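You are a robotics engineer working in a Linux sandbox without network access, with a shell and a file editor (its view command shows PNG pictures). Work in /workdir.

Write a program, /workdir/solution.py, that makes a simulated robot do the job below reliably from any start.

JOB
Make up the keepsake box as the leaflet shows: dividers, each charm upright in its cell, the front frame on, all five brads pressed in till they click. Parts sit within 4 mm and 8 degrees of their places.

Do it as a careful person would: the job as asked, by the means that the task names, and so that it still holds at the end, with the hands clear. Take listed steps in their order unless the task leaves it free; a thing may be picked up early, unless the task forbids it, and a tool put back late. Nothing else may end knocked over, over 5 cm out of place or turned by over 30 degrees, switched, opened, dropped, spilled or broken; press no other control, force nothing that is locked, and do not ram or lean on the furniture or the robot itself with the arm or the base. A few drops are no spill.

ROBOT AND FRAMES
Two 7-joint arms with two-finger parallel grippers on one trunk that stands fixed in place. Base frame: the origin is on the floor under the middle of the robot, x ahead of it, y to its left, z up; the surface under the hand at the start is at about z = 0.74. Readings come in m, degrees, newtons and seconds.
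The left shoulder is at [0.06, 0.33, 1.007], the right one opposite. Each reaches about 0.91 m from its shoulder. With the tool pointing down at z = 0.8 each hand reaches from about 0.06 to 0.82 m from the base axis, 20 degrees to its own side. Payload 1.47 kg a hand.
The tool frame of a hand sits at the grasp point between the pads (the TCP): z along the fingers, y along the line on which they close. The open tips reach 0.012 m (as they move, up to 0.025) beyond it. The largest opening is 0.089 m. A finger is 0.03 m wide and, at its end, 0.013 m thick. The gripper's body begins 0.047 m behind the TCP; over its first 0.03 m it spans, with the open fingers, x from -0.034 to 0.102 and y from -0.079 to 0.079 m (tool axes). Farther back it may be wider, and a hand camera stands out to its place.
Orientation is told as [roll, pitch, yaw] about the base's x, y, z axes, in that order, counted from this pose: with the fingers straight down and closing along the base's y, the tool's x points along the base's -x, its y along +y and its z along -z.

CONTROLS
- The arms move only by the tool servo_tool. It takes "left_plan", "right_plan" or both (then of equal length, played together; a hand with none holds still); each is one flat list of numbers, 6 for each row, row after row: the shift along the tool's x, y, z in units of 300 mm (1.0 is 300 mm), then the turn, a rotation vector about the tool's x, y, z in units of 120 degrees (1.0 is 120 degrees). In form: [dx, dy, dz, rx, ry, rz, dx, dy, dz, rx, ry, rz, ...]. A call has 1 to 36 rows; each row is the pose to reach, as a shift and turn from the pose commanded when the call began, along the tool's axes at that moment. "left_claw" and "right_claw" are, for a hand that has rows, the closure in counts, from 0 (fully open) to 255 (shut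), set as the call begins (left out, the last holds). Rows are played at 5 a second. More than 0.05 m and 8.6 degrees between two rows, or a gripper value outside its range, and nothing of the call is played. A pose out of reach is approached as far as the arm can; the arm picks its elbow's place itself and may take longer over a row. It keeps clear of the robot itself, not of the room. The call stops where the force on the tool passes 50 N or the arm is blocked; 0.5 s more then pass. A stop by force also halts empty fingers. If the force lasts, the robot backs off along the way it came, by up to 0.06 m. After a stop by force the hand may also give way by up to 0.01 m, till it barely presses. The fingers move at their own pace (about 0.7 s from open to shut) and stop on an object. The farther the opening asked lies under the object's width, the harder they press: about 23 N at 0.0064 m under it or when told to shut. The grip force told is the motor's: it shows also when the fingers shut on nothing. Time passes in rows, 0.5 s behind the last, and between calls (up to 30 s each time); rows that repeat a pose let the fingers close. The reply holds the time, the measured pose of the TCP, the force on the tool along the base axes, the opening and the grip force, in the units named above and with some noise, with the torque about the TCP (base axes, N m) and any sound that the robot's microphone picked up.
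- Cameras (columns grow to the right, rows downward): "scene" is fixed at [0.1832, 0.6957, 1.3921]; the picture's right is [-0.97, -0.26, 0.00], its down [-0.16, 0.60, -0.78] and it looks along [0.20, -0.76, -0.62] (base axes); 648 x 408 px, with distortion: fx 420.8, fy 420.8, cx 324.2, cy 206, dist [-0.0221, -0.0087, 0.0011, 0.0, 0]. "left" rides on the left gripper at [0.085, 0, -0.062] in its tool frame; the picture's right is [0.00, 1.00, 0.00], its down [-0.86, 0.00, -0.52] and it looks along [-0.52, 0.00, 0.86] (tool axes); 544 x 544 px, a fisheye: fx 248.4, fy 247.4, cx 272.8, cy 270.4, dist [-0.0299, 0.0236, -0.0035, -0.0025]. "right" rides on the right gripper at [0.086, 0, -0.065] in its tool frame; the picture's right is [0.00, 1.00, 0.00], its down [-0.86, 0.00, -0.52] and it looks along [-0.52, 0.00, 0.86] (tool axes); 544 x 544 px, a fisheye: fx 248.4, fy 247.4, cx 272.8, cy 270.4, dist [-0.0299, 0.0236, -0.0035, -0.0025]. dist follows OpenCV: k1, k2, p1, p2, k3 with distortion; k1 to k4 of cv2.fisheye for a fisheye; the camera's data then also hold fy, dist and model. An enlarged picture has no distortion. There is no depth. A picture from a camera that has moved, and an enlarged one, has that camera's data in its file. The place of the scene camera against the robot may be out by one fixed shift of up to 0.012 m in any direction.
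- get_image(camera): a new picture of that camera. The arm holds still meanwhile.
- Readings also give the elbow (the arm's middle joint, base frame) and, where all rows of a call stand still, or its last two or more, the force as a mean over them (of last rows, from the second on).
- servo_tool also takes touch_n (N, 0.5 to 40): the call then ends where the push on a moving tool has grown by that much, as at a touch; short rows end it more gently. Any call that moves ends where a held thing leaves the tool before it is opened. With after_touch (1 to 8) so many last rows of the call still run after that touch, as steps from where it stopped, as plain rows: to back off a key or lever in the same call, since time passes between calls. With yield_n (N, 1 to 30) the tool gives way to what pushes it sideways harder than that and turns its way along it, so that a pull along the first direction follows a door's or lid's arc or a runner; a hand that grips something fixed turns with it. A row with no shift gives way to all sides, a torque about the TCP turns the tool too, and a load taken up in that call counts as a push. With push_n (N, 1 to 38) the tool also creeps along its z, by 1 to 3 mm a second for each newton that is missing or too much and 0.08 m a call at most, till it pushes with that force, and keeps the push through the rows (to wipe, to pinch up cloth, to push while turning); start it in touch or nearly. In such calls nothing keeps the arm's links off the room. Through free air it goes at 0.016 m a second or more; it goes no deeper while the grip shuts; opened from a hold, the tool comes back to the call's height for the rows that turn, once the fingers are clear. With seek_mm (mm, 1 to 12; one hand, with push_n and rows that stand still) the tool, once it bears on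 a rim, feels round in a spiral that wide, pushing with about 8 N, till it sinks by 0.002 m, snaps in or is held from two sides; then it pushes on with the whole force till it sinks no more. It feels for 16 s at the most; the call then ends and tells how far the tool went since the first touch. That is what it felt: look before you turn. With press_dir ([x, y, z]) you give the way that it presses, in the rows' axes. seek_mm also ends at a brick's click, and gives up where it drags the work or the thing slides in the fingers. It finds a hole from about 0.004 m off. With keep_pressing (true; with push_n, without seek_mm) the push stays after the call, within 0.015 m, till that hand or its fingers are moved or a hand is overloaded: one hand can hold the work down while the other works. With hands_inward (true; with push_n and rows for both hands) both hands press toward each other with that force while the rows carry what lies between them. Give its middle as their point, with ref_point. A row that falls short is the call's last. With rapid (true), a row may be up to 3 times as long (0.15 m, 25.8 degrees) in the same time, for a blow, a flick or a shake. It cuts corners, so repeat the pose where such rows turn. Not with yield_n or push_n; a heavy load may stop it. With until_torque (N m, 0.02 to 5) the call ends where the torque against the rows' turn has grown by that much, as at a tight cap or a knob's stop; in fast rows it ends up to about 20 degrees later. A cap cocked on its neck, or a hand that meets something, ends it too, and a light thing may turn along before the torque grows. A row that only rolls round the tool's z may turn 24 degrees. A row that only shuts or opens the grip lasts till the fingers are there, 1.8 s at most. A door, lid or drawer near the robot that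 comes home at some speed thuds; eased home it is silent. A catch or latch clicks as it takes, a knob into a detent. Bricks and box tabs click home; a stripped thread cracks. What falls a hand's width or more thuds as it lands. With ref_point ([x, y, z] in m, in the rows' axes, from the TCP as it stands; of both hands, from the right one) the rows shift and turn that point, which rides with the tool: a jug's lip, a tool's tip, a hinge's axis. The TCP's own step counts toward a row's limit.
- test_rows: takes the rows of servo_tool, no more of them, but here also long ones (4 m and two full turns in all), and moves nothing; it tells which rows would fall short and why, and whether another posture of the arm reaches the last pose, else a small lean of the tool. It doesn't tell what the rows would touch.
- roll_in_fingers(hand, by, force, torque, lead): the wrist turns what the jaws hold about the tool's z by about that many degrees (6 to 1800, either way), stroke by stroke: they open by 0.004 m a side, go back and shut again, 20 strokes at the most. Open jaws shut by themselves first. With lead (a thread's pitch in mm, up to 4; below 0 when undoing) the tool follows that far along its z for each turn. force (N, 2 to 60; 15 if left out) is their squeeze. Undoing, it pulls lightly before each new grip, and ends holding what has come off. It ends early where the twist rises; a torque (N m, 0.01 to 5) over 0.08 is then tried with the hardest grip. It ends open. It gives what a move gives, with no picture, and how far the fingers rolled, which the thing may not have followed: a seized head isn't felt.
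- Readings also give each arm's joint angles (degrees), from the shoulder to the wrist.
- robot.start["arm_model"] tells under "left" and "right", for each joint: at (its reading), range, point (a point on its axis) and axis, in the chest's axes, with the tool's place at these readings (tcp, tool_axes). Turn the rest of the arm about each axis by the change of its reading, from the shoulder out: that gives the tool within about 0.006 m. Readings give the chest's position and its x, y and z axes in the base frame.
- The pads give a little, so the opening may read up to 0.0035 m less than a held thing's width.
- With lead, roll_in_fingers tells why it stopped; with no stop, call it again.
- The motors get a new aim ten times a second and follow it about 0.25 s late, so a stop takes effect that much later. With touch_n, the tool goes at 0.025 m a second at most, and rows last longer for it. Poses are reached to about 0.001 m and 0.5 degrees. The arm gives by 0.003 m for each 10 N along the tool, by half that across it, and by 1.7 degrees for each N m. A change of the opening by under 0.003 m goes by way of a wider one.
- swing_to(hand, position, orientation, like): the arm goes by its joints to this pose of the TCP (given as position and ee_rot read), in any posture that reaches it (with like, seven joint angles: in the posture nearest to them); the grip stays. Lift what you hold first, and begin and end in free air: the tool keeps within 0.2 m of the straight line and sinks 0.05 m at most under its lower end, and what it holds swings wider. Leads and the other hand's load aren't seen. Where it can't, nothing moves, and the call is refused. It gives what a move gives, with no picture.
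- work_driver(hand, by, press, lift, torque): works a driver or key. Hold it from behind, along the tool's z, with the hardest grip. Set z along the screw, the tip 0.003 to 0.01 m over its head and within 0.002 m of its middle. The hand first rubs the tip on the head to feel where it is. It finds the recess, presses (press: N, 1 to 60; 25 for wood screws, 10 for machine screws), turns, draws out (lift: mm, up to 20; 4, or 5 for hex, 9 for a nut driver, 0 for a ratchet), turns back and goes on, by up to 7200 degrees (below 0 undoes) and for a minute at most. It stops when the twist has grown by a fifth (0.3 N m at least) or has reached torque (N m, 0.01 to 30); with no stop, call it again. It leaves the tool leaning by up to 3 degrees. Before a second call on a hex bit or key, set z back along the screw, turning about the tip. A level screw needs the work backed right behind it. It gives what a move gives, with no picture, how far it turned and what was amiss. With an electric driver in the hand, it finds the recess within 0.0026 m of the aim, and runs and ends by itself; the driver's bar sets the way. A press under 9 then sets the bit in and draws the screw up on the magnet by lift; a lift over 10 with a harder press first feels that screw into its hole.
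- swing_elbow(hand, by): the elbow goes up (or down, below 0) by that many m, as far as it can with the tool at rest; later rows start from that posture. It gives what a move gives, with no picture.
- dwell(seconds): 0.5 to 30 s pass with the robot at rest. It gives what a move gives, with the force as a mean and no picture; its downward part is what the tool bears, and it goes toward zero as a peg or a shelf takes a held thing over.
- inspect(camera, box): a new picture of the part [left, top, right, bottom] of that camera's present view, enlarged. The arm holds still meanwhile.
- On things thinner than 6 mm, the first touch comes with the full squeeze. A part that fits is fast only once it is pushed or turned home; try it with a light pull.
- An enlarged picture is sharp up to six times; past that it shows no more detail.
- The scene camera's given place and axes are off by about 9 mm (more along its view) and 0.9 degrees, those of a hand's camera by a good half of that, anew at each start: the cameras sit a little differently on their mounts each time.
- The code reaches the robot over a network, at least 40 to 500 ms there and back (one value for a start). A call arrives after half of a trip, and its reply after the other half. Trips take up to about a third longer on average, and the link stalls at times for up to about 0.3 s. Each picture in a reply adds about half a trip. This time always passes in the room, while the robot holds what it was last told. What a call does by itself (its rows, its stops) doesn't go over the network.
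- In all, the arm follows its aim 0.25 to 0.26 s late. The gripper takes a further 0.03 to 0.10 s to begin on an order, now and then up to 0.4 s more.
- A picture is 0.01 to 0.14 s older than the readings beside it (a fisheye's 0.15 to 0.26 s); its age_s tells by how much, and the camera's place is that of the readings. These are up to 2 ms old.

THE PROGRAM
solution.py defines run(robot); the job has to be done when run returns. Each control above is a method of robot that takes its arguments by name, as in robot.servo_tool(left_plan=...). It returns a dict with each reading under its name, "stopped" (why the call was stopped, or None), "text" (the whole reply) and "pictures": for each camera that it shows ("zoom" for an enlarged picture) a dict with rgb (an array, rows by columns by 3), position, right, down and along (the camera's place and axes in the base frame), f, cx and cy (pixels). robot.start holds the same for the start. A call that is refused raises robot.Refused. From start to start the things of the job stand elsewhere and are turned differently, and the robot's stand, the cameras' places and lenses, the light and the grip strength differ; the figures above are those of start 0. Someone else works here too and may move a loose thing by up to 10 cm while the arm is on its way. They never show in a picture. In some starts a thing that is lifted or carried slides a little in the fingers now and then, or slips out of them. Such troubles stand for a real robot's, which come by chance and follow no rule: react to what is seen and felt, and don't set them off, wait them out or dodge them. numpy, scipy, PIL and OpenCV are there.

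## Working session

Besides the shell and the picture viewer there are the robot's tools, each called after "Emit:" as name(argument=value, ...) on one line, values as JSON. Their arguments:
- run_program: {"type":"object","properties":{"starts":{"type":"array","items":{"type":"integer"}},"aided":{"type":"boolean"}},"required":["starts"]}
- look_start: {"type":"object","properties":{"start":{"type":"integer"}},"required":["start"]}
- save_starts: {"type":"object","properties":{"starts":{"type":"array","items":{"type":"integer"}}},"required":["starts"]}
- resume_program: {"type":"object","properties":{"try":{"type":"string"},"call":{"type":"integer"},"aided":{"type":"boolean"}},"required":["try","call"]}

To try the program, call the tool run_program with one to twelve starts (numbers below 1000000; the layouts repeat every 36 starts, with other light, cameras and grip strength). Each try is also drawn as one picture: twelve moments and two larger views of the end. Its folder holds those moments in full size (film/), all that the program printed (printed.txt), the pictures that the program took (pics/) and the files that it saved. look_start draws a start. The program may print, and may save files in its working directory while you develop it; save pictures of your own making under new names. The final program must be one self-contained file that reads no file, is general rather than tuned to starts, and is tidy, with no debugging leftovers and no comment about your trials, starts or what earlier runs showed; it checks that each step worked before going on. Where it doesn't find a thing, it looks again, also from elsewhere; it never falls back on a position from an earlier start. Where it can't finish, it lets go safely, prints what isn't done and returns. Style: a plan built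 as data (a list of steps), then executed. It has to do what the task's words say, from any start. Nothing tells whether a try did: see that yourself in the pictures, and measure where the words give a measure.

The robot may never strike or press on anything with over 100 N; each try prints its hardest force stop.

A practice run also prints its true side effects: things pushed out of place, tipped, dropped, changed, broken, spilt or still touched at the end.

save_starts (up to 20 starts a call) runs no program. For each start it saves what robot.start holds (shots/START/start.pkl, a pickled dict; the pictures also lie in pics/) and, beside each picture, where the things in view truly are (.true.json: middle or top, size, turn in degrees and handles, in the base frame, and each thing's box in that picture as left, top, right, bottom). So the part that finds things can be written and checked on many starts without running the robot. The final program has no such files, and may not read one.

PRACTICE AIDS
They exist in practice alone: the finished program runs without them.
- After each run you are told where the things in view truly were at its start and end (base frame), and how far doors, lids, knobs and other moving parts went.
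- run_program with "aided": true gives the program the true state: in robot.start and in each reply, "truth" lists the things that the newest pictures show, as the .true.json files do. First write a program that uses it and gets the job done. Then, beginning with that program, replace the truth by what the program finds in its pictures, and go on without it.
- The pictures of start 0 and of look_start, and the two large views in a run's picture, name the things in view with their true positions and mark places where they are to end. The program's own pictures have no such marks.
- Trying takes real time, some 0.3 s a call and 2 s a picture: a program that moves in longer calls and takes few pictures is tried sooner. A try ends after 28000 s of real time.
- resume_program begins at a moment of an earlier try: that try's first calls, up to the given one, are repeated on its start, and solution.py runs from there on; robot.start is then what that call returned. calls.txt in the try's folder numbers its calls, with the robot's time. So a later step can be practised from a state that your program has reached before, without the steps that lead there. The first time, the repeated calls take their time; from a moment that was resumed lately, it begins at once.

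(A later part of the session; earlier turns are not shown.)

```bash
cd /workdir && cat src/j_handling.py src/k_job.py dev/trace.py dev/load.py dev/lg.sh dev/show.py dev/ed.py
```

```text
# ----------------------------------------------------------------------------------------------------------- handling

TOUCH = 4.0


def way_in(tool, width, obstacles):
    """The poses on the way down to a tool pose: the hover, and one from which the fingers slide in freely."""
    def room(way):
        sliding = [pose(way * distance) @ tool for distance in np.linspace(5, 30, 6) * MM]
        return clearance(sliding, finger_balls(width), obstacles, 2 * MM).min()

    across = tool[:3, 1]
    near = pose(0.03 * max([unit(UP - across[2] * across), -tool[:3, 2]], key=room)) @ tool
    return raised(near, HOVER - near[2, 3] + tool[2, 3]), near


def feel_along(hand, poses, pace=0.004, touch=TOUCH):
    """Goes through the poses slowly, and stops at a touch. Gives how far the tool is from the last one."""
    rows = [row for start, end in zip([hand.aim, *poses], poses) for row in hand.rows_to(end, pace, start)]
    hand.play(rows + [poses[-1]], touch_n=touch)
    return gap(hand.tool, poses[-1])[0]


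def pick(bench, part, move):
    """Takes the part up. Gives False, with the part left lying, if a last look shows it somewhere else."""
    hand, wider = move.hand, move.width + PICK_PLAY
    hover = way_in(move.pick, wider, bench.ground())[0]
    bench.send(hand, hover)
    hand.grip(wider, rows=1)
    view = hand.look_closely(part.shape.surroundings(part.place, 0.012))
    fit = fit_edges(part.kind, [view.behind(bench.ground(part))], part.place, (1.5, 1.5, 0.5), (0.7, 0.7, 2))
    if fit.agreement < LIKELY or gap(fit.place, part.place)[0] > 3 * MM:
        before = part.place
        bench.review(part)
        if part.place is None or not part.shape.sits(part.place, before):
            return False
        bench.send(hand, hover)
        fit = Fit(before, 1.0)
    tool, part.place = fit.place @ inverse(part.place) @ move.pick, fit.place
    hover, near = way_in(tool, wider, bench.ground())
    if feel_along(hand, [hover, near, tool], pace=0.005) > 2.5 * MM:
        hand.glide(hover, 0.015)
        for neighbour in bench.others():
            if np.linalg.norm(neighbour.middle - part.middle) < 0.06 + neighbour.shape.radius and not neighbour.seated:
                bench.review(neighbour)
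        raise Trouble(f"the fingers met something on their way to the {part.kind.name}")
    hand.grip(0)
    if abs(hand.opening - move.width) > min(3 * MM, move.width / 2):
        hand.grip(wider)
        hand.play(hand.rows_to(near, 0.015) + hand.rows_to(hover, 0.015, near))
        bench.review(part)
        raise Trouble(f"the fingers did not close on the {part.kind.name}")
    held = inverse(hand.tool) @ part.place
    hand.load = Load(part, shift(y=inverse(tool)[1] @ part.place[:, 3] - held[1, 3]) @ held, move.width)
    part.lose()
    hand.glide(raised(hand.aim, HOVER), 0.008)
    return True


def measure_hold(hand, views):
    """Measures how the part sits in the fingers, in which it may have slid or turned."""
    load, tool = hand.load, hand.tool
    pads = shift(z=tip_reach(load.width) - 6 * MM)

    def fit(slide, shifts, turns):
        return fit_edges(load.part.kind, views, tool @ slide @ load.held, shifts, turns, axes=tool[:3, :3])

    best = fit(np.eye(4), (1, 0.4, 0.7), (1, 2, 1))
    best.agreement += 0.08
    for angle, x, z in itertools.product((0, -12, 12), (0, -6, 6), (0, 6)):
        if best.agreement > SURE:
            break
        slide = shift(x * MM, 0, z * MM) @ pads @ turn("y", angle) @ inverse(pads)
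        best = max(best, fit(slide, (5, 0.4, 5), (1, 10, 1)), key=lambda option: option.agreement)
    if best.agreement > 0.5:
        load.held = inverse(tool) @ best.place


def release_pose(load, goal, obstacles):
    """The tool pose that has the part at its goal, or as little above it as the fingers need."""
    for lift in np.arange(0, load.part.shape.drop + 2.1 * MM, 1 * MM):
        tool = raised(goal, lift) @ inverse(load.held)
        if (clearance([tool], finger_balls(load.width, PUT_PLAY), obstacles) > 0
                and clearance([tool], body_balls(load.width + PUT_PLAY), obstacles) > -3 * MM):
            return tool
    raise Trouble(f"the fingers have no room to put the {load.part.kind.name} down")


def downward(hand):
    return (hand.tool[:3, :3].T @ -UP).tolist()


def let_go(bench, hand, place):
    """Opens the fingers on a part that is at about that place, and draws them back."""
    load, hand.load = hand.load, None
    load.part.place = place
    hand.grip(load.width + PUT_PLAY)
    hover, near = way_in(hand.aim, load.width + PUT_PLAY, bench.ground())
    hand.play(hand.rows_to(near, 0.008) + hand.rows_to(hover, 0.015, near) + [hover])


def line_up(bench, hand, seat):
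    """Brings the held part over its seat, by a look at both. Gives the tool pose at which it is in."""
    load, shape = hand.load, hand.load.part.shape
    for _ in range(3):
        bench.send(hand, raised(bench.box @ seat, HOVER) @ inverse(load.held))
        views = [hand.look_closely(shape.surroundings(hand.tool @ load.held, 8 * MM)), hand.look()]
        measure_hold(hand, views if shape.radius > 0.05 else views[:1])
        if bench.box_in_place(views[1], shape.blocks(hand.tool @ load.held)):
            return release_pose(load, bench.box @ seat, bench.ground())
        bench.find_box(hand)
    raise Trouble("the box does not stay in place")


def wiggle(hand):
    """Rubs the held part round in small circles, lightly pressed down, so that it drops into a place it nearly fits."""
    middle = pose(apply(hand.aim @ hand.load.held, hand.load.part.shape.middle))
    rows = [middle @ shift(*(0.6 + row / 18) * MM * np.array([np.cos(row), np.sin(row)])) @ turn("z", 0.7 * np.sin(0.7 * row))
            @ inverse(middle) @ hand.aim for row in range(18)]
    hand.play(rows + [hand.aim], push_n=3, press_dir=downward(hand))


def seek(hand):
    hand.play([hand.aim] * 5, push_n=8, seek_mm=2.5, press_dir=downward(hand))


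def insert(bench, hand, seat):
    """Lowers the held part into its seat, feeling for the way in if it comes to bear too high."""
    for _ in range(3):
        tool = line_up(bench, hand, seat)
        hand.glide(raised(tool, HOVER - 0.01))
        feel_along(hand, [raised(tool, 0.025)], pace=0.005)
        for remedy in (None, None, wiggle, seek):
            if remedy:
                remedy(hand)
            feel_along(hand, [raised(hand.aim, min(0, tool[2, 3] - hand.aim[2, 3]))], pace=0.002)
            if hand.tool[2, 3] < tool[2, 3] + 2 * MM:
                return
        hand.glide(raised(tool, HOVER), 0.01)
    raise Trouble(f"the {hand.load.part.kind.name} does not go into its place")


def set_down(bench, hand, place):
    """Puts the held part on the mat at that place."""
    load, part = hand.load, hand.load.part
    bench.send(hand, raised(place, HOVER) @ inverse(load.held))
    measure_hold(hand, [hand.look_closely(part.shape.surroundings(hand.tool @ load.held, 8 * MM))])
    tool = release_pose(load, place, bench.ground())
    feel_along(hand, [raised(tool, HOVER - 0.01), tool])
    let_go(bench, hand, place)
    bench.review(part)


def press_home(bench, hand, seat):
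    """Presses on a brad's head with the shut fingertips till it clicks."""
    clicks, head = hand.clicks, apply(bench.box @ seat, (0, 0, 10 * MM))
    tools = ATTITUDES[slant(ATTITUDES) < 30]
    tools[:, :3, 3] = head - tools[:, :3, 2] * tip_reach(0)
    joints, margin = hand.arm.solve([*tools, *(shift(z=HOVER) @ tools)])
    free = (margin.reshape(2, -1).min(axis=0) > 3) & (clearance(tools, body_balls(0), bench.ground()) > 3 * MM)
    if not free.any():
        raise Trouble("the fingertips cannot be set on the brad")
    tool = tools[np.where(free, slant(tools) / 7 + np.abs(joints[:len(tools)] - hand.joints).max(axis=1), np.inf).argmin()]
    bench.send(hand, raised(tool, HOVER))
    hand.grip(0)
    for force in (8, 16, 26):
        feel_along(hand, [raised(tool, 0.012)], pace=0.005)
        feel_along(hand, [raised(tool, -0.008)], pace=0.001, touch=force)
        hand.glide(raised(tool, 0.015), 0.01)
        if hand.clicks > clicks:
            break
    hand.glide(raised(tool, HOVER), 0.015)


def free_hands(bench):
    """After a mishap: puts down what a hand still holds, and lifts the hands off the table."""
    for hand in bench.hands:
        load = hand.load
        if load is not None and hand.opening < load.width / 2:
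            load.part.last_seen, hand.load = hand.tool[:3, 3], None
        if bench.home is not None:
            room = clearance([raised(hand.aim, lift) for lift in np.arange(0, 0.1, 0.01)], hand.balls(), bench.airspace(), 0.01)
            if room[0] < 0.005:
                hand.glide(raised(hand.aim, 0.01 * room.argmax()), 0.01)
        if hand.load is not None:
            put_aside(bench, hand)


def put_aside(bench, hand):
    """Sets the held part down on a free spot, turned as little as may be; failing that, right under the hand."""
    load, part = hand.load, hand.load.part
    places = [stage @ spin for stage in bench.stages(part) for spin in part.shape.spins]
    places.sort(key=lambda place: slant(place @ inverse(load.held)) + gap(place, hand.tool @ load.held)[1] / 10)
    for place in places:
        tool = place @ inverse(load.held)
        if slant(tool) < 68 and (hand.arm.solve([tool, raised(tool, HOVER)])[1] > 3).all():
            try:
                release_pose(load, place, bench.ground())
            except Trouble:
                continue
            return set_down(bench, hand, place)
    feel_along(hand, [raised(hand.aim, -0.2)])
    let_go(bench, hand, hand.tool @ load.held)
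    bench.review(part)


# ------------------------------------------------------------------------------------------------------------ the job

@dataclass(eq=False)
class Step:
    """One step of the plan: what it is called, what does it and, for a part, its kind and its pose in the box."""
    name: str
    action: callable
    kind: Kind = None
    seat: np.ndarray = None


def find_the_box(bench, step):
    if bench.box is None:
        bench.sight_box()
    for hand in reversed(bench.hands):
        bench.calibrate(hand)


def find_the_parts(bench, step):
    bench.search(bench.parts)


def part_for(bench, step):
    """The part that this step has begun with, or else the handiest spare one of its kind."""
    spare = [part for part in bench.parts if part.kind is step.kind and part.step in (None, step)]
    part = min(spare, key=lambda part: (part.step is None, part.place is None, part.place is None or (
        round(lean(part.place) / 45), np.linalg.norm(part.middle - apply(bench.box, step.seat[:3, 3])))))
    part.step = step
    return part


def is_home(bench, part, views):
    """Whether the part is in its seat, by these views or else by a closer look, which also tells where it is."""
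    goal, ground = bench.box @ part.step.seat, bench.ground(part)
    fit = refine(part.kind, [view.behind(ground) for view in views], goal, ground) if views else Fit(goal, 0.0)
    part.place = fit.place if fit.agreement > LIKELY else goal
    if fit.agreement <= LIKELY or not part.shape.sits(fit.place, goal):
        bench.review(part)
    part.seated = part.place is not None and part.shape.sits(part.place, goal)
    if part.seated:
        part.place = goal
    return part.seated


def carry(bench, part):
    """Takes the part into its seat, or one stage nearer to it. Gives the hand that has put it in, or None."""
    bench.search([part])
    if part.place is None:
        raise Trouble(f"the {part.kind.name} is nowhere to be seen")
    goal = bench.box @ part.step.seat
    if part.shape.sits(part.place, goal):
        return bench.active
    move = choose_move(bench.hands, part.shape, part.place, goal, bench.ground(part), lambda: bench.stages(part),
                       [0.3 * (hand is not bench.active) for hand in bench.hands])
    if move is None:
        bench.review(part)
        raise Trouble(f"there is no way to take hold of the {part.kind.name}")
    if not pick(bench, part, move):
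        return None
    if not move.final:
        return set_down(bench, move.hand, move.goal)
    seat, clicks = inverse(bench.box) @ move.goal, move.hand.clicks
    insert(bench, move.hand, seat)
    if part.kind.clicks and move.hand.clicks == clicks:
        feel_along(move.hand, [raised(move.hand.aim, -0.006)], pace=0.001, touch=14)
    part.clicked = move.hand.clicks > clicks
    let_go(bench, move.hand, bench.box @ seat)
    return move.hand


def install(bench, step):
    part = part_for(bench, step)
    hand = next(filter(None, (carry(bench, part) for _ in range(4))), None)
    if hand is None:
        raise Trouble(f"the {part.kind.name} has not come to its place")
    views = [hand.look_closely(part.shape.surroundings(part.place, 0.01))] if part.shape.radius < 0.05 else []
    if not is_home(bench, part, views):
        raise Trouble(f"the {part.kind.name} does not sit right")
    if part.kind.clicks and not part.clicked:
        clicks = hand.clicks
        press_home(bench, hand, step.seat)
        part.clicked = hand.clicks > clicks
        if not part.clicked:
            raise Trouble(f"the {part.kind.name} has not clicked")


def look_over(bench, step):
    """Checks all that has been put in; what is amiss goes back on the list."""
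    views = []
    for _ in range(2):
        hand = bench.view_from(apply(bench.box, (0, 0, BOX_TOP)), 0.25, [view.tool for view in views])
        views.append(hand.look_closely(apply(bench.box, BOX_HOLES * (1.25, 1.25, 1))))
    if not bench.box_in_place(views[-1], []):
        bench.find_box(hand)
        raise Trouble("the box has been moved")
    amiss = [part for part in bench.parts if part.seated and not is_home(bench, part, views)]
    if amiss:
        bench.done -= {part.step for part in amiss}
        raise Trouble("out of place: " + ", ".join(part.kind.name for part in amiss))


def clear_the_hands(bench, step):
    for hand in bench.hands:
        travel(hand, PARKED[hand.name], bench.airspace())


def in_box(x, y, z, yaw=0):
    return shift(x, y, z) @ turn("z", yaw)


PLAN = [
    Step("find the box", find_the_box),
    Step("find the parts", find_the_parts),
    *(Step(f"{name} long divider", install, LONG_DIVIDER, in_box(side * CELL_PITCH[0] / 2, 0, BOX_FLOOR))
      for name, side in (("far", 1), ("near", -1))),
    *(Step(f"{name} short divider", install, SHORT_DIVIDER, in_box(0, side * CELL_PITCH[1] / 2, BOX_FLOOR))
      for name, side in (("left", 1), ("right", -1))),
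    *(Step(kind.name, install, kind, in_box(*CELL_PITCH * (1 - index // 3, 1 - index % 3), BOX_FLOOR))
      for index, kind in enumerate(CHARMS)),
    Step("check the dividers and charms", look_over),
    Step("front frame", install, FRONT_FRAME, in_box(0, 0, FRAME_SEAT)),
    Step("flower brad", install, FLOWER_BRAD, in_box(*HOLES[0], BRAD_SEAT, yaw=30)),
    *(Step(f"{name} brad", install, BRASS_BRAD, in_box(*hole, BRAD_SEAT))
      for name, hole in zip(("far left", "far right", "near left", "near right"), HOLES[1:])),
    Step("check the whole box", look_over),
    Step("clear the hands", clear_the_hands),
]
TRIES = 6


def run(robot):
    bench = Bench(robot)
    tries = dict.fromkeys(PLAN, 0)
    while (step := next((step for step in PLAN if step not in bench.done), None)) and tries[step] < TRIES:
        tries[step] += 1
        try:
            step.action(bench, step)
            bench.done.add(step)
        except Trouble as trouble:
            print(f"{step.name}: {trouble}")
            for _ in range(3):
                try:
                    free_hands(bench)
                    break
                except Trouble as further:
                    print(f"{step.name}: {further}")
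    if step:
        print("Not done: " + ", ".join(step.name for step in PLAN if step not in bench.done))


# ---- dev overlay: logging
import pickle, time, builtins, functools, traceback
np.set_printoptions(precision=4, suppress=True, linewidth=200)
_log = open('log.txt', 'w', buffering=1); _S = dict(depth=0, n=0, calls=0, bench=None)
def log(*a):
    b = _S['bench']; t = b.hands[0].readings['time'] if b else 0
    builtins.print(f"{t:6.1f} c{_S['calls']:<4d}" + ' ' * _S['depth'], *a, file=_log)
def print(*a): log('!!PRINT', *a)
def rel(p):
    b = _S['bench']
    if p is None: return 'None'
    e = inverse(b.box) @ p if b.box is not None else p
    return '(%.1f %.1f %.1f h%.1f l%.1f)' % (*(e[:3, 3] * 1000), heading(e), lean(e))
def wrap(f, before=None, after=None):
    @functools.wraps(f)
    def g(*a, **k):
        if before: log(f.__name__, before(*a, **k))
        _S['depth'] += 1; t0 = time.process_time()
        try: r = f(*a, **k)
        finally: _S['depth'] -= 1
        if after: log('=' + f.__name__, after(r, *a, **k), 'cpu %.1f' % (time.process_time() - t0))
        return r
    return g
_call = Hand.call
def call(self, control, **k):
    r = _call(self, control, **k); _S['calls'] += 1
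    extra = [l for l in r['text'].split('\n') if l.startswith(('heard', 'the '))]
    if r['stopped'] or extra or 'touch_n' in k or 'push_n' in k:
        log('  >', self.name[0], control, {x: k[x] for x in k if x in ('touch_n', 'push_n', 'seek_mm')}, 'tool', rel(self.tool @ TOOL_DOWN), 'w %.1f' % (self.opening * 1000), 'F', self.read('ft_force'), (r['stopped'] or '').replace('the force on the tool changed by as much as was asked','TOUCH').split(';')[0][11:90], extra)
    return r
Hand.call = call
_view_of = Hand.view_of
def view_of(self, picture):
    v = _view_of(self, picture)
    if picture is not self.lens:
        _S['n'] += 1; v.n = _S['n']; b = _S['bench']
        p = {k: x for k, x in picture.items() if k != 'rgb'}
        pickle.dump(dict(picture=p, jpg=cv2.imencode('.png', v.rgb)[1], tool=v.tool, mount=v.mount, white=v.white, opening=self.opening, hand=self.name, box=b.box, home=b.home,
                         load=self.load and (b.parts.index(self.load.part), self.load.held, self.load.width), parts=[q.place for q in b.parts], seated=[q.seated for q in b.parts]), open('v%03d.pkl' % v.n, 'wb'))
    return v
Hand.view_of = view_of
_init = Bench.__init__
def init(self, robot): _init(self, robot); _S['bench'] = self
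Bench.__init__ = init
Bench.calibrate = wrap(Bench.calibrate, None, lambda r, s, h: f'{h.name} box {s.box[:3,3]} {heading(s.box):.2f} mount {h.mount[:3,3]*1000} white {h.white}')
Bench.fit = wrap(Bench.fit, None, lambda r, s, p, vs, *a: f'{p.kind.name} v{[v.n for v in vs]} q {r.agreement:.2f} {rel(r.place)}')
Bench.sweep = wrap(Bench.sweep, lambda s, h, p, m, keen: f'{h.name} {rel(pose(p))} keen {keen} v{_S["n"]+1}', lambda r, *a: [p.kind.name for p in r])
Bench.move_box = wrap(Bench.move_box, lambda s, b: rel(b))
Bench.find_box = wrap(Bench.find_box, lambda *a: '')
Bench.box_in_place = wrap(Bench.box_in_place, None, lambda r, s, v, b: f'v{v.n} {r}')
_cand = candidate
def candidate(kind, *a):
    r = _cand(kind, *a)
    if r[0] > 0.17: log('cand', kind.name, '%.2f' % r[0], rel(pose(r[1])))
    return r
spot_box = wrap(spot_box, None, lambda r, *a: '%.2f' % r[1])
fit_holes = wrap(fit_holes, None, lambda r, s, *a, **k: f'{[len(f) for _, f in s]} {rel(r[0])} mis {r[2]*1000:.2f}')
choose_move = wrap(choose_move, None, lambda m, *a: m and f'{m.hand.name} w {m.width*1000:.0f} slant {slant(m.pick):.0f}->{slant(m.goal@inverse(m.held)):.0f} final {m.final} goal {rel(m.goal)} tip {apply(inverse(m.held),[0,0,tip_reach(m.width)])*1000}')
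pick = wrap(pick, lambda b, p, m: f'{p.kind.name} {rel(p.place)}', lambda r, b, p, m: f'{r} w {m.hand.opening*1000:.1f}')
_fe = fit_edges
def fit_edges(*a, **k):
    r = _fe(*a, **k); _S['last'] = r
    import sys
    if sys._getframe(1).f_code.co_name == 'pick': log('hoverfit v%d q %.2f' % (_S['n'], r.agreement), rel(r.place))
    if sys._getframe(1).f_code.co_name == 'fit' and 'axes' in k: _S.setdefault('qs', []).append(float(round(r.agreement, 2)))
    return r
_mh = measure_hold
def measure_hold(hand, views):
    h0 = hand.load.held; _S['qs'] = []; _mh(hand, views); m = hand.load.part.shape.middle
    log('hold v%s' % [v.n for v in views], 'q', _S['qs'], 'moved', ((apply(hand.load.held, m) - apply(h0, m)) * 1000).round(1), Rotation.from_matrix(hand.load.held[:3, :3] @ h0[:3, :3].T).as_rotvec(degrees=True).round(1))
release_pose = wrap(release_pose, None, lambda r, l, g, o: 'tool ' + rel(r @ TOOL_DOWN) + ' lift %.0f' % (((r @ l.held)[2, 3] - g[2, 3]) * 1000))
_rf = refine
def refine(*a):
    import sys
    r = _rf(*a)
    if sys._getframe(1).f_code.co_name == 'is_home': log('homefit', a[0].name, 'v%d q %.2f' % (_S['n'], r.agreement), rel(r.place))
    return r
for _n in ('set_down', 'press_home', 'free_hands', 'put_aside', 'let_go'): globals()[_n] = wrap(globals()[_n], lambda *a: '')
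for _s in PLAN: _s.action = wrap(_s.action, lambda b, s: '#### ' + s.name)
_run = run
def run(robot):
    try: _run(robot)
    except BaseException: log('!!CRASH', traceback.format_exc()); raise
    log('!!END cpu %.0f pictures %d done %d/%d' % (time.process_time(), _S['n'], len(_S['bench'].done), len(PLAN)))
import os; os.environ['OMP_NUM_THREADS']='1'
import glob,pickle,time,sys,json
exec(compile(''.join(open(f).read() for f in sorted(glob.glob('/workdir/src/[a-y]*_*.py'))),'ALL','exec'))
sys.path.insert(0,'/workdir/dev')
from sheet2 import truth,org
np.set_printoptions(precision=4,suppress=True,linewidth=170)
class Fake: pass
def rawview(path,mount=None,white=None):
    d=pickle.load(open(path,'rb')); p=d['picture']
    if mount is None: mount=inverse(d['tool'])@pose(p['position'],Rotation.from_matrix(np.array([p['right'],p['down'],p['along']]).T).as_matrix())@d['mount']
    v=View(p,d['tool'],mount,np.full(3,200.) if white is None else white,[b.moved(d['tool']) for b in hand_blocks(d['opening'])]); v.meta=d
    return v
def loadview(path):
    d,n=os.path.split(path); h='left' if n.startswith(('left','frame','strip','short','leaf')) else 'right'
    cal=pickle.load(open(f'{d}/{h}_calB.pk','rb'))
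    return rawview(path,cal['mount'],cal.get('white'))
DATA=sorted(glob.glob('/workdir/runs/01[12]_start*'),key=lambda d:int(d.split('start')[-1]))
def num(d): return int(d.split('start')[-1])
def truebox(s): o=org(truth(s)); return shift(0.438+o[0],0.005+o[1],0.749)
CH=['blue snowflake','yellow balloon','green bird','pink cat','red heart','cream birdcage','teal key','purple flower','orange camera']
def tpose(t,shape):
    R=turn('z',t['yaw']+90+(90 if shape is SHORT else 0))
    return pose(t['centre'])@R@pose(-shape.middle-(np.array([0,0,1*MM]) if len(shape.trimmings) else 0))
def overlay(kind,view,place,tag='',colour=(0,255,0)):
    im=view.rgb.copy()
    if place is not None:
        p,a,o,c=edge_marks(kind,view,place,1*MM)
        for q,oo,cc in zip(view.project(p),o,c):
            cv2.circle(im,tuple(np.round(q*8).astype(int).tolist()),9,colour if abs(oo)<0.5*MM and cc>.25 else (255,0,255),-1,cv2.LINE_AA,3)
    im=im[::-1,::-1].copy(); cv2.putText(im,tag,(4,26),0,0.9,(255,0,0),2); return im
def sheet(ims,cols=4,scale=0.7,out='/workdir/view/a.png'):
    ims=[cv2.resize(i,None,fx=scale,fy=scale,interpolation=cv2.INTER_AREA) for i in ims]
    ims+=[ims[0]*0]*(-len(ims)%cols)
    cv2.imwrite(out,np.vstack([np.hstack(ims[i:i+cols]) for i in range(0,len(ims),cols)])[...,::-1])

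def groundof(s): return furniture(truebox(s))+BOX.blocks(truebox(s))

def rv(run,n):
    d=pickle.load(open(glob.glob(f'/workdir/runs/{run}*/v{n:03d}.pkl')[0],'rb')); p=dict(d['picture'],rgb=cv2.imdecode(d['jpg'],1))
    v=View(p,d['tool'],d['mount'],d['white'],[b.moved(d['tool']) for b in hand_blocks(d['opening'])]); v.meta=d; v.n=n; return v
def benchof(v):
    b=Bench.__new__(Bench); b.parts=[Part(k,p,seated=s) for k,p,s in zip(KIT,v.meta['parts'],v.meta['seated'])]; b.box,b.home=v.meta['box'],v.meta['home']; return b
def rel(v,p):
    e=inverse(v.meta['box'])@p; return '(%.1f %.1f %.1f h%.1f l%.1f)'%(*(e[:3,3]*1000),heading(e),lean(e))
#!/bin/bash
# lg.sh RUN 'step name' count [skip]
awk -v a="$2" -v b="$3" -v s="${4:-0}" '$0~"#### "a{f=1} f{n++} f&&n>s&&n<=b+s' /workdir/runs/$1/log.txt | sed -e 's/q \[\([0-9.]*\),.*, \([0-9.]*\)\] moved/q [\1 .. ] moved/' -e 's/servo_tool //' -e 's/ cpu [0-9.]*//' -e 's/ (right hand)//; s/ (left hand)//' -e "s/'touch_n': /t/; s/'push_n': /p/; s/'seek_mm': /s/" -e 's/^ *\([0-9]*\)\.[0-9] c[0-9]* */\1 /' | grep -v -E '=fit_holes|=box_in_place v[0-9]* True|let_go|free_hands' | cut -c1-150
# show.py RUN n n n ... : contact sheet of the logged views (no heavy imports)
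import sys,glob,pickle,cv2,numpy as np
run=sys.argv[1]; ims=[]
for n in sys.argv[2:]:
    if n.startswith('r'): run=n[1:]; continue
    d=pickle.load(open(glob.glob(f'/workdir/runs/{run}*/v{int(n):03d}.pkl')[0],'rb')) ; im=cv2.imdecode(d['jpg'],1)[::-1,::-1,::-1].copy()
    im=cv2.resize(im,(400,400),interpolation=cv2.INTER_AREA); cv2.putText(im,n,(4,22),0,0.7,(0,0,255),2); ims.append(im)
c=min(4,len(ims)); ims+=[ims[0]*0]*(-len(ims)%c)
cv2.imwrite('/workdir/view/a.png',np.vstack([np.hstack(ims[i:i+c]) for i in range(0,len(ims),c)]))
def sub(f,a,b):
    f='/workdir/src/'+f if '/' not in f else f
    s=open(f).read(); assert s.count(a)==1,(f,a,s.count(a)); open(f,'w').write(s.replace(a,b))
def redef(f,name,new):
    """replaces a top-level def or a method by name"""
    import re
    f='/workdir/src/'+f if '/' not in f else f
    s=open(f).read(); m=list(re.finditer(r'^( *)(def|class) %s\b'%name,s,re.M)); assert len(m)==1,(f,name,len(m)); m=m[0]
    ind=len(m.group(1)); lines=s[m.start():].split('\n'); n=1
    while n<len(lines) and (not lines[n].strip() or len(lines[n])-len(lines[n].lstrip())>ind): n+=1
    while not lines[n-1].strip(): n-=1
    open(f,'w').write(s[:m.start()]+'\n'.join([new.rstrip('\n')]+lines[n:]) if new else s[:m.start()]+'\n'.join(lines[n:]).lstrip('\n'))
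```

View /workdir/start0/pics/000_left.png

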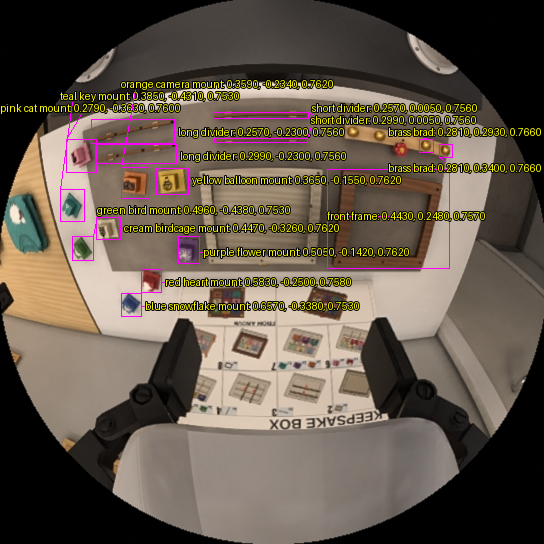

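```bash
cd /workdir && ls runs dev && cat dev/t_plan.py && head -30 runs/015_start5/calls.txt | cut -c1-200 && tail -3 runs/015_start5/calls.txt | cut -c1-200; tail -3 runs/015_start*/log.txt | cut -c1-200
```

```text
dev:
build.sh
c0.npy
c0r.npy
c0z.npy
cal1.py
cal2.py
crops.pk
data1.py
ed.py
ex1.py
ex2.py
ex3.py
ex4.py
ex5.py
ex6.py
ex7.py
exh.py
icons.pk
icons12.txt
icons13.txt
icons18.txt
k1.py
lg.sh
lib0.py
load.py
mont.py
o1.py
o2.py
o3.py
o4.py
o5.py
o6.py
pk.py
pv.py
recal.py
sheet.py
sheet2.py
show.py
stats.py
t_b0.py
t_big.py
t_box.py
t_brad.py
t_brass.py
t_cal.py
t_charm.py
t_dim.py
t_icon.py
t_icon2.py
t_icon3.py
t_icon4.py
t_plan.py
t_surv.py
t_tell.py
trace.py

runs:
002_start1
004_start0
005_start0
005_start14
005_start31
006_start0
007_start0
008_start0
009_start0
010_start0
011_start14
012_start1
012_start10
012_start12
012_start2
012_start25
012_start27
012_start29
012_start31
012_start35
012_start4
012_start5
012_start9
013_start0
014_start0
015_start0
015_start1
015_start2
015_start3
015_start4
015_start5
016_start0
import time;t=time.time()
exec(open('/workdir/dev/load.py').read())
print('load',time.time()-t,[ (len(s.edges),[np.isfinite(p.costs).sum() for p in s.pinches]) for s in (LONG,CHARM,FRAME,BRASS,FLOWER)])
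CH=['blue snowflake','yellow balloon','green bird','pink cat','red heart','cream birdcage','teal key','purple flower','orange camera']
def tpose(t,shape):
    R=turn('z',t['yaw']+90+(90 if shape is SHORT else 0))
    return pose(t['centre'])@R@pose(-shape.middle-(np.array([0,0,1*MM]) if shape is CHARM else 0))
if __name__=='__main__':
  for s in map(int,sys.argv[1:]):
    d=pickle.load(open(f'shots/{s}/start.pkl','rb')); T=truth(s); o=org(T); r=Fake(); r.start=d
    hands=[Hand(r,h,dict(d)) for h in ('left','right')]
    box=shift(0.4385+o[0],0.005+o[1],0.749)
    loose=[]; steps=[]
    for nm,sh,goals in [('long divider',LONG,[shift(x*CELL_PITCH[0]/2,0,BOX_FLOOR) for x in (1,-1)]),('short divider',SHORT,[shift(0,y*CELL_PITCH[1]/2,BOX_FLOOR) for y in (1,-1)])]+[(c+' mount',CHARM,[shift((1-i//3)*CELL_PITCH[0],(1-i%3)*CELL_PITCH[1],BOX_FLOOR)]) for i,c in enumerate(CH)]+[('front frame',FRAME,[shift(z=FRAME_SEAT)])]:
        ts=[t for t in T if t['name']==nm]
        for t,g in zip(ts,goals):
            p=tpose(t,sh)
            if t['tilt'] not in (0,180): p=raised(p,0.003)
            steps.append([nm,sh,p,box@g])
    strip=box@shift(-0.1575,0.241,0)
    for y,hole,sh in ((0,0,FLOWER),(-0.094,2,BRASS),(-0.047,4,BRASS),(0.047,1,BRASS),(0.094,3,BRASS)):
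        steps.append(['brad',sh,strip@shift(0,y,0.022),box@shift(*HOLES[hole],FRAME_TOP)])
    out=[];t0=time.time()
    for i,(nm,sh,p,g) in enumerate(steps):
        obs=furniture(box)+BOX.blocks(box)+STRIP.blocks(strip)+[b for j,(n2,s2,p2,g2) in enumerate(steps) if j!=i for b in s2.blocks(g2 if j<i else p2)]
        m=choose_move(hands,sh,p,g,obs,lambda:[],(0,0))
        if m is None: out.append(nm[:4]+':NONE'); continue
        put=m.goal@inverse(m.held); tip=apply(inverse(m.held),[0,0,tip_reach(m.width)])/MM
        lift=next(l for l in range(0,9) if clearance([raised(put,l*MM)],finger_balls(m.width,PUT_PLAY),obs)[0]>0)
        out.append(f"{nm[:4]}:{m.hand.name[0]}{slant(m.pick):.0f}/z{tip[2]:.0f}+{lift}")
    print(s,'dx%.2f dy%.2f'%tuple(o[:2]),*out,'%.0fs'%(time.time()-t0))
1 1.1 s servo_tool
2 1.4 s get_image
3 5.5 s swing_to
4 8.3 s swing_to
5 9.3 s servo_tool
6 9.6 s get_image
7 10.7 s inspect
8 13.7 s swing_to
9 14.6 s servo_tool
10 16.0 s servo_tool
11 16.3 s inspect
12 22.0 s swing_to
13 23.0 s servo_tool
14 24.4 s servo_tool
15 24.7 s inspect
16 27.9 s swing_to
17 28.9 s servo_tool
18 30.0 s servo_tool
19 30.3 s inspect
20 35.5 s swing_to
21 38.0 s swing_to
22 39.7 s servo_tool
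23 40.0 s get_image
24 41.0 s inspect
25 44.5 s swing_to
26 45.5 s servo_tool
27 46.9 s servo_tool
28 47.1 s inspect
29 52.7 s swing_to
30 53.7 s servo_tool
765 1645.9 s inspect
766 1650.6 s swing_to
767 1651.8 s servo_tooltail: option used in invalid context -- 3
```

```bash
cd /workdir && grep -h -o "heard[^]]*" runs/01[345]*/log.txt | sort | uniq -c | sort -rn | head -20; grep -h -o "'the [^]]*" runs/01[345]*/log.txt | sed 's/[0-9.]\+/N/g' | sort | uniq -c | sort -rn | head -12 | cut -c1-250; for s in 0 1 2 3 4 5; do grep -E '!!' runs/015_start$s/log.txt | cut -c1-140 | tail -n 9; echo; done
```

```text
     13 heard: snap'
      1 heard: pop'
      6 'the left tool went since the first touch: [N, N, -N
      6 'the left tool went since the first touch: [-N, N, -N
      6 'the left tool went since the first touch: [-N, -N, -N
      4 'the right tool went since the first touch: [-N, -N, -N
      2 'the right tool went since the first touch: [N, -N, -N
      2 'the right tool went since the first touch: [-N, N, -N
      1 'the right tool went since the first touch: [N, -N, N
1035.2 c572  !!PRINT heart charm: the fingers met something on their way to the heart charm
1358.7 c729  !!PRINT flower brad: there is no way to take hold of the flower brad
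1372.8 c735  !!PRINT flower brad: there is no way to take hold of the flower brad
1387.0 c741  !!PRINT flower brad: there is no way to take hold of the flower brad
1395.8 c747  !!PRINT flower brad: there is no way to take hold of the flower brad
1404.2 c753  !!PRINT flower brad: there is no way to take hold of the flower brad
1412.7 c759  !!PRINT flower brad: there is no way to take hold of the flower brad
1412.7 c759  !!PRINT Not done: flower brad, far left brad, far right brad, near left brad, near right brad, check the whole box, clear the h
1412.7 c759  !!END cpu 414 pictures 215 done 17/24

 822.2 c461  !!PRINT front frame: the front frame slipped out of the fingers
 928.7 c519  !!PRINT far left brad: the brass brad slipped out of the fingers
 962.9 c538  !!PRINT far left brad: there is no way to take hold of the brass brad
 983.2 c544  !!PRINT far left brad: there is no way to take hold of the brass brad
1000.2 c550  !!PRINT far left brad: there is no way to take hold of the brass brad
1019.6 c556  !!PRINT far left brad: there is no way to take hold of the brass brad
1039.8 c562  !!PRINT far left brad: there is no way to take hold of the brass brad
1039.8 c562  !!PRINT Not done: far left brad, far right brad, near left brad, near right brad, check the whole box, clear the hands
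1039.8 c562  !!END cpu 262 pictures 163 done 18/24

 977.1 c574  !!PRINT near left brad: the brass brad does not sit right
1037.8 c602  !!PRINT near right brad: there is no way to take hold of the brass brad
1055.9 c608  !!PRINT near right brad: there is no way to take hold of the brass brad
1077.2 c614  !!PRINT near right brad: there is no way to take hold of the brass brad
1100.1 c620  !!PRINT near right brad: there is no way to take hold of the brass brad
1119.5 c626  !!PRINT near right brad: there is no way to take hold of the brass brad
1135.6 c632  !!PRINT near right brad: there is no way to take hold of the brass brad
1135.6 c632  !!PRINT Not done: near right brad, check the whole box, clear the hands
1135.6 c632  !!END cpu 312 pictures 181 done 21/24

1195.0 c562  !!PRINT far left brad: the brass brad does not sit right
1387.7 c635  !!PRINT far right brad: the fingers have no room to put the brass brad down
1431.8 c650  !!PRINT far right brad: there is no way to take hold of the brass brad
1456.1 c656  !!PRINT far right brad: there is no way to take hold of the brass brad
1559.7 c692  !!PRINT far right brad: the brass brad has not clicked
1567.8 c699  !!PRINT far right brad: the brass brad does not sit right
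1595.5 c706  !!PRINT far right brad: there is no clear way for the arm
1616.8 c718  !!PRINT Not done: far right brad, near left brad, near right brad, check the whole box, clear the hands
1616.8 c718  !!END cpu 320 pictures 191 done 19/24

 215.1 c142  !!PRINT far long divider: the long divider does not sit right
 226.3 c148  !!PRINT far long divider: there is no way to take hold of the long divider
 240.9 c154  !!PRINT far long divider: there is no way to take hold of the long divider
 247.4 c160  !!PRINT far long divider: there is no way to take hold of the long divider
 263.1 c166  !!PRINT far long divider: there is no way to take hold of the long divider
 269.8 c172  !!PRINT far long divider: there is no way to take hold of the long divider
 269.8 c172  !!PRINT Not done: far long divider, near long divider, left short divider, right short divider, snowflake charm, balloon charm,
 269.8 c172  !!END cpu 100 pictures 68 done 2/24

 591.7 c313  !!PRINT heart charm: the fingers met something on their way to the heart charm
 692.4 c360  !!PRINT key charm: the right hand did not get to where it was sent (None)
 907.7 c463  !!PRINT front frame: the front frame does not sit right
1176.2 c573  !!PRINT far right brad: the brass brad does not sit right
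1223.7 c594  !!PRINT far right brad: the fingers have no room to put the brass brad down
1275.8 c617  !!PRINT far right brad: the fingers have no room to put the brass brad down
1366.0 c649  !!PRINT far right brad: the front frame is not where it was taken to be
1651.8 c767  !!END cpu 382 pictures 208 done 24/24
```

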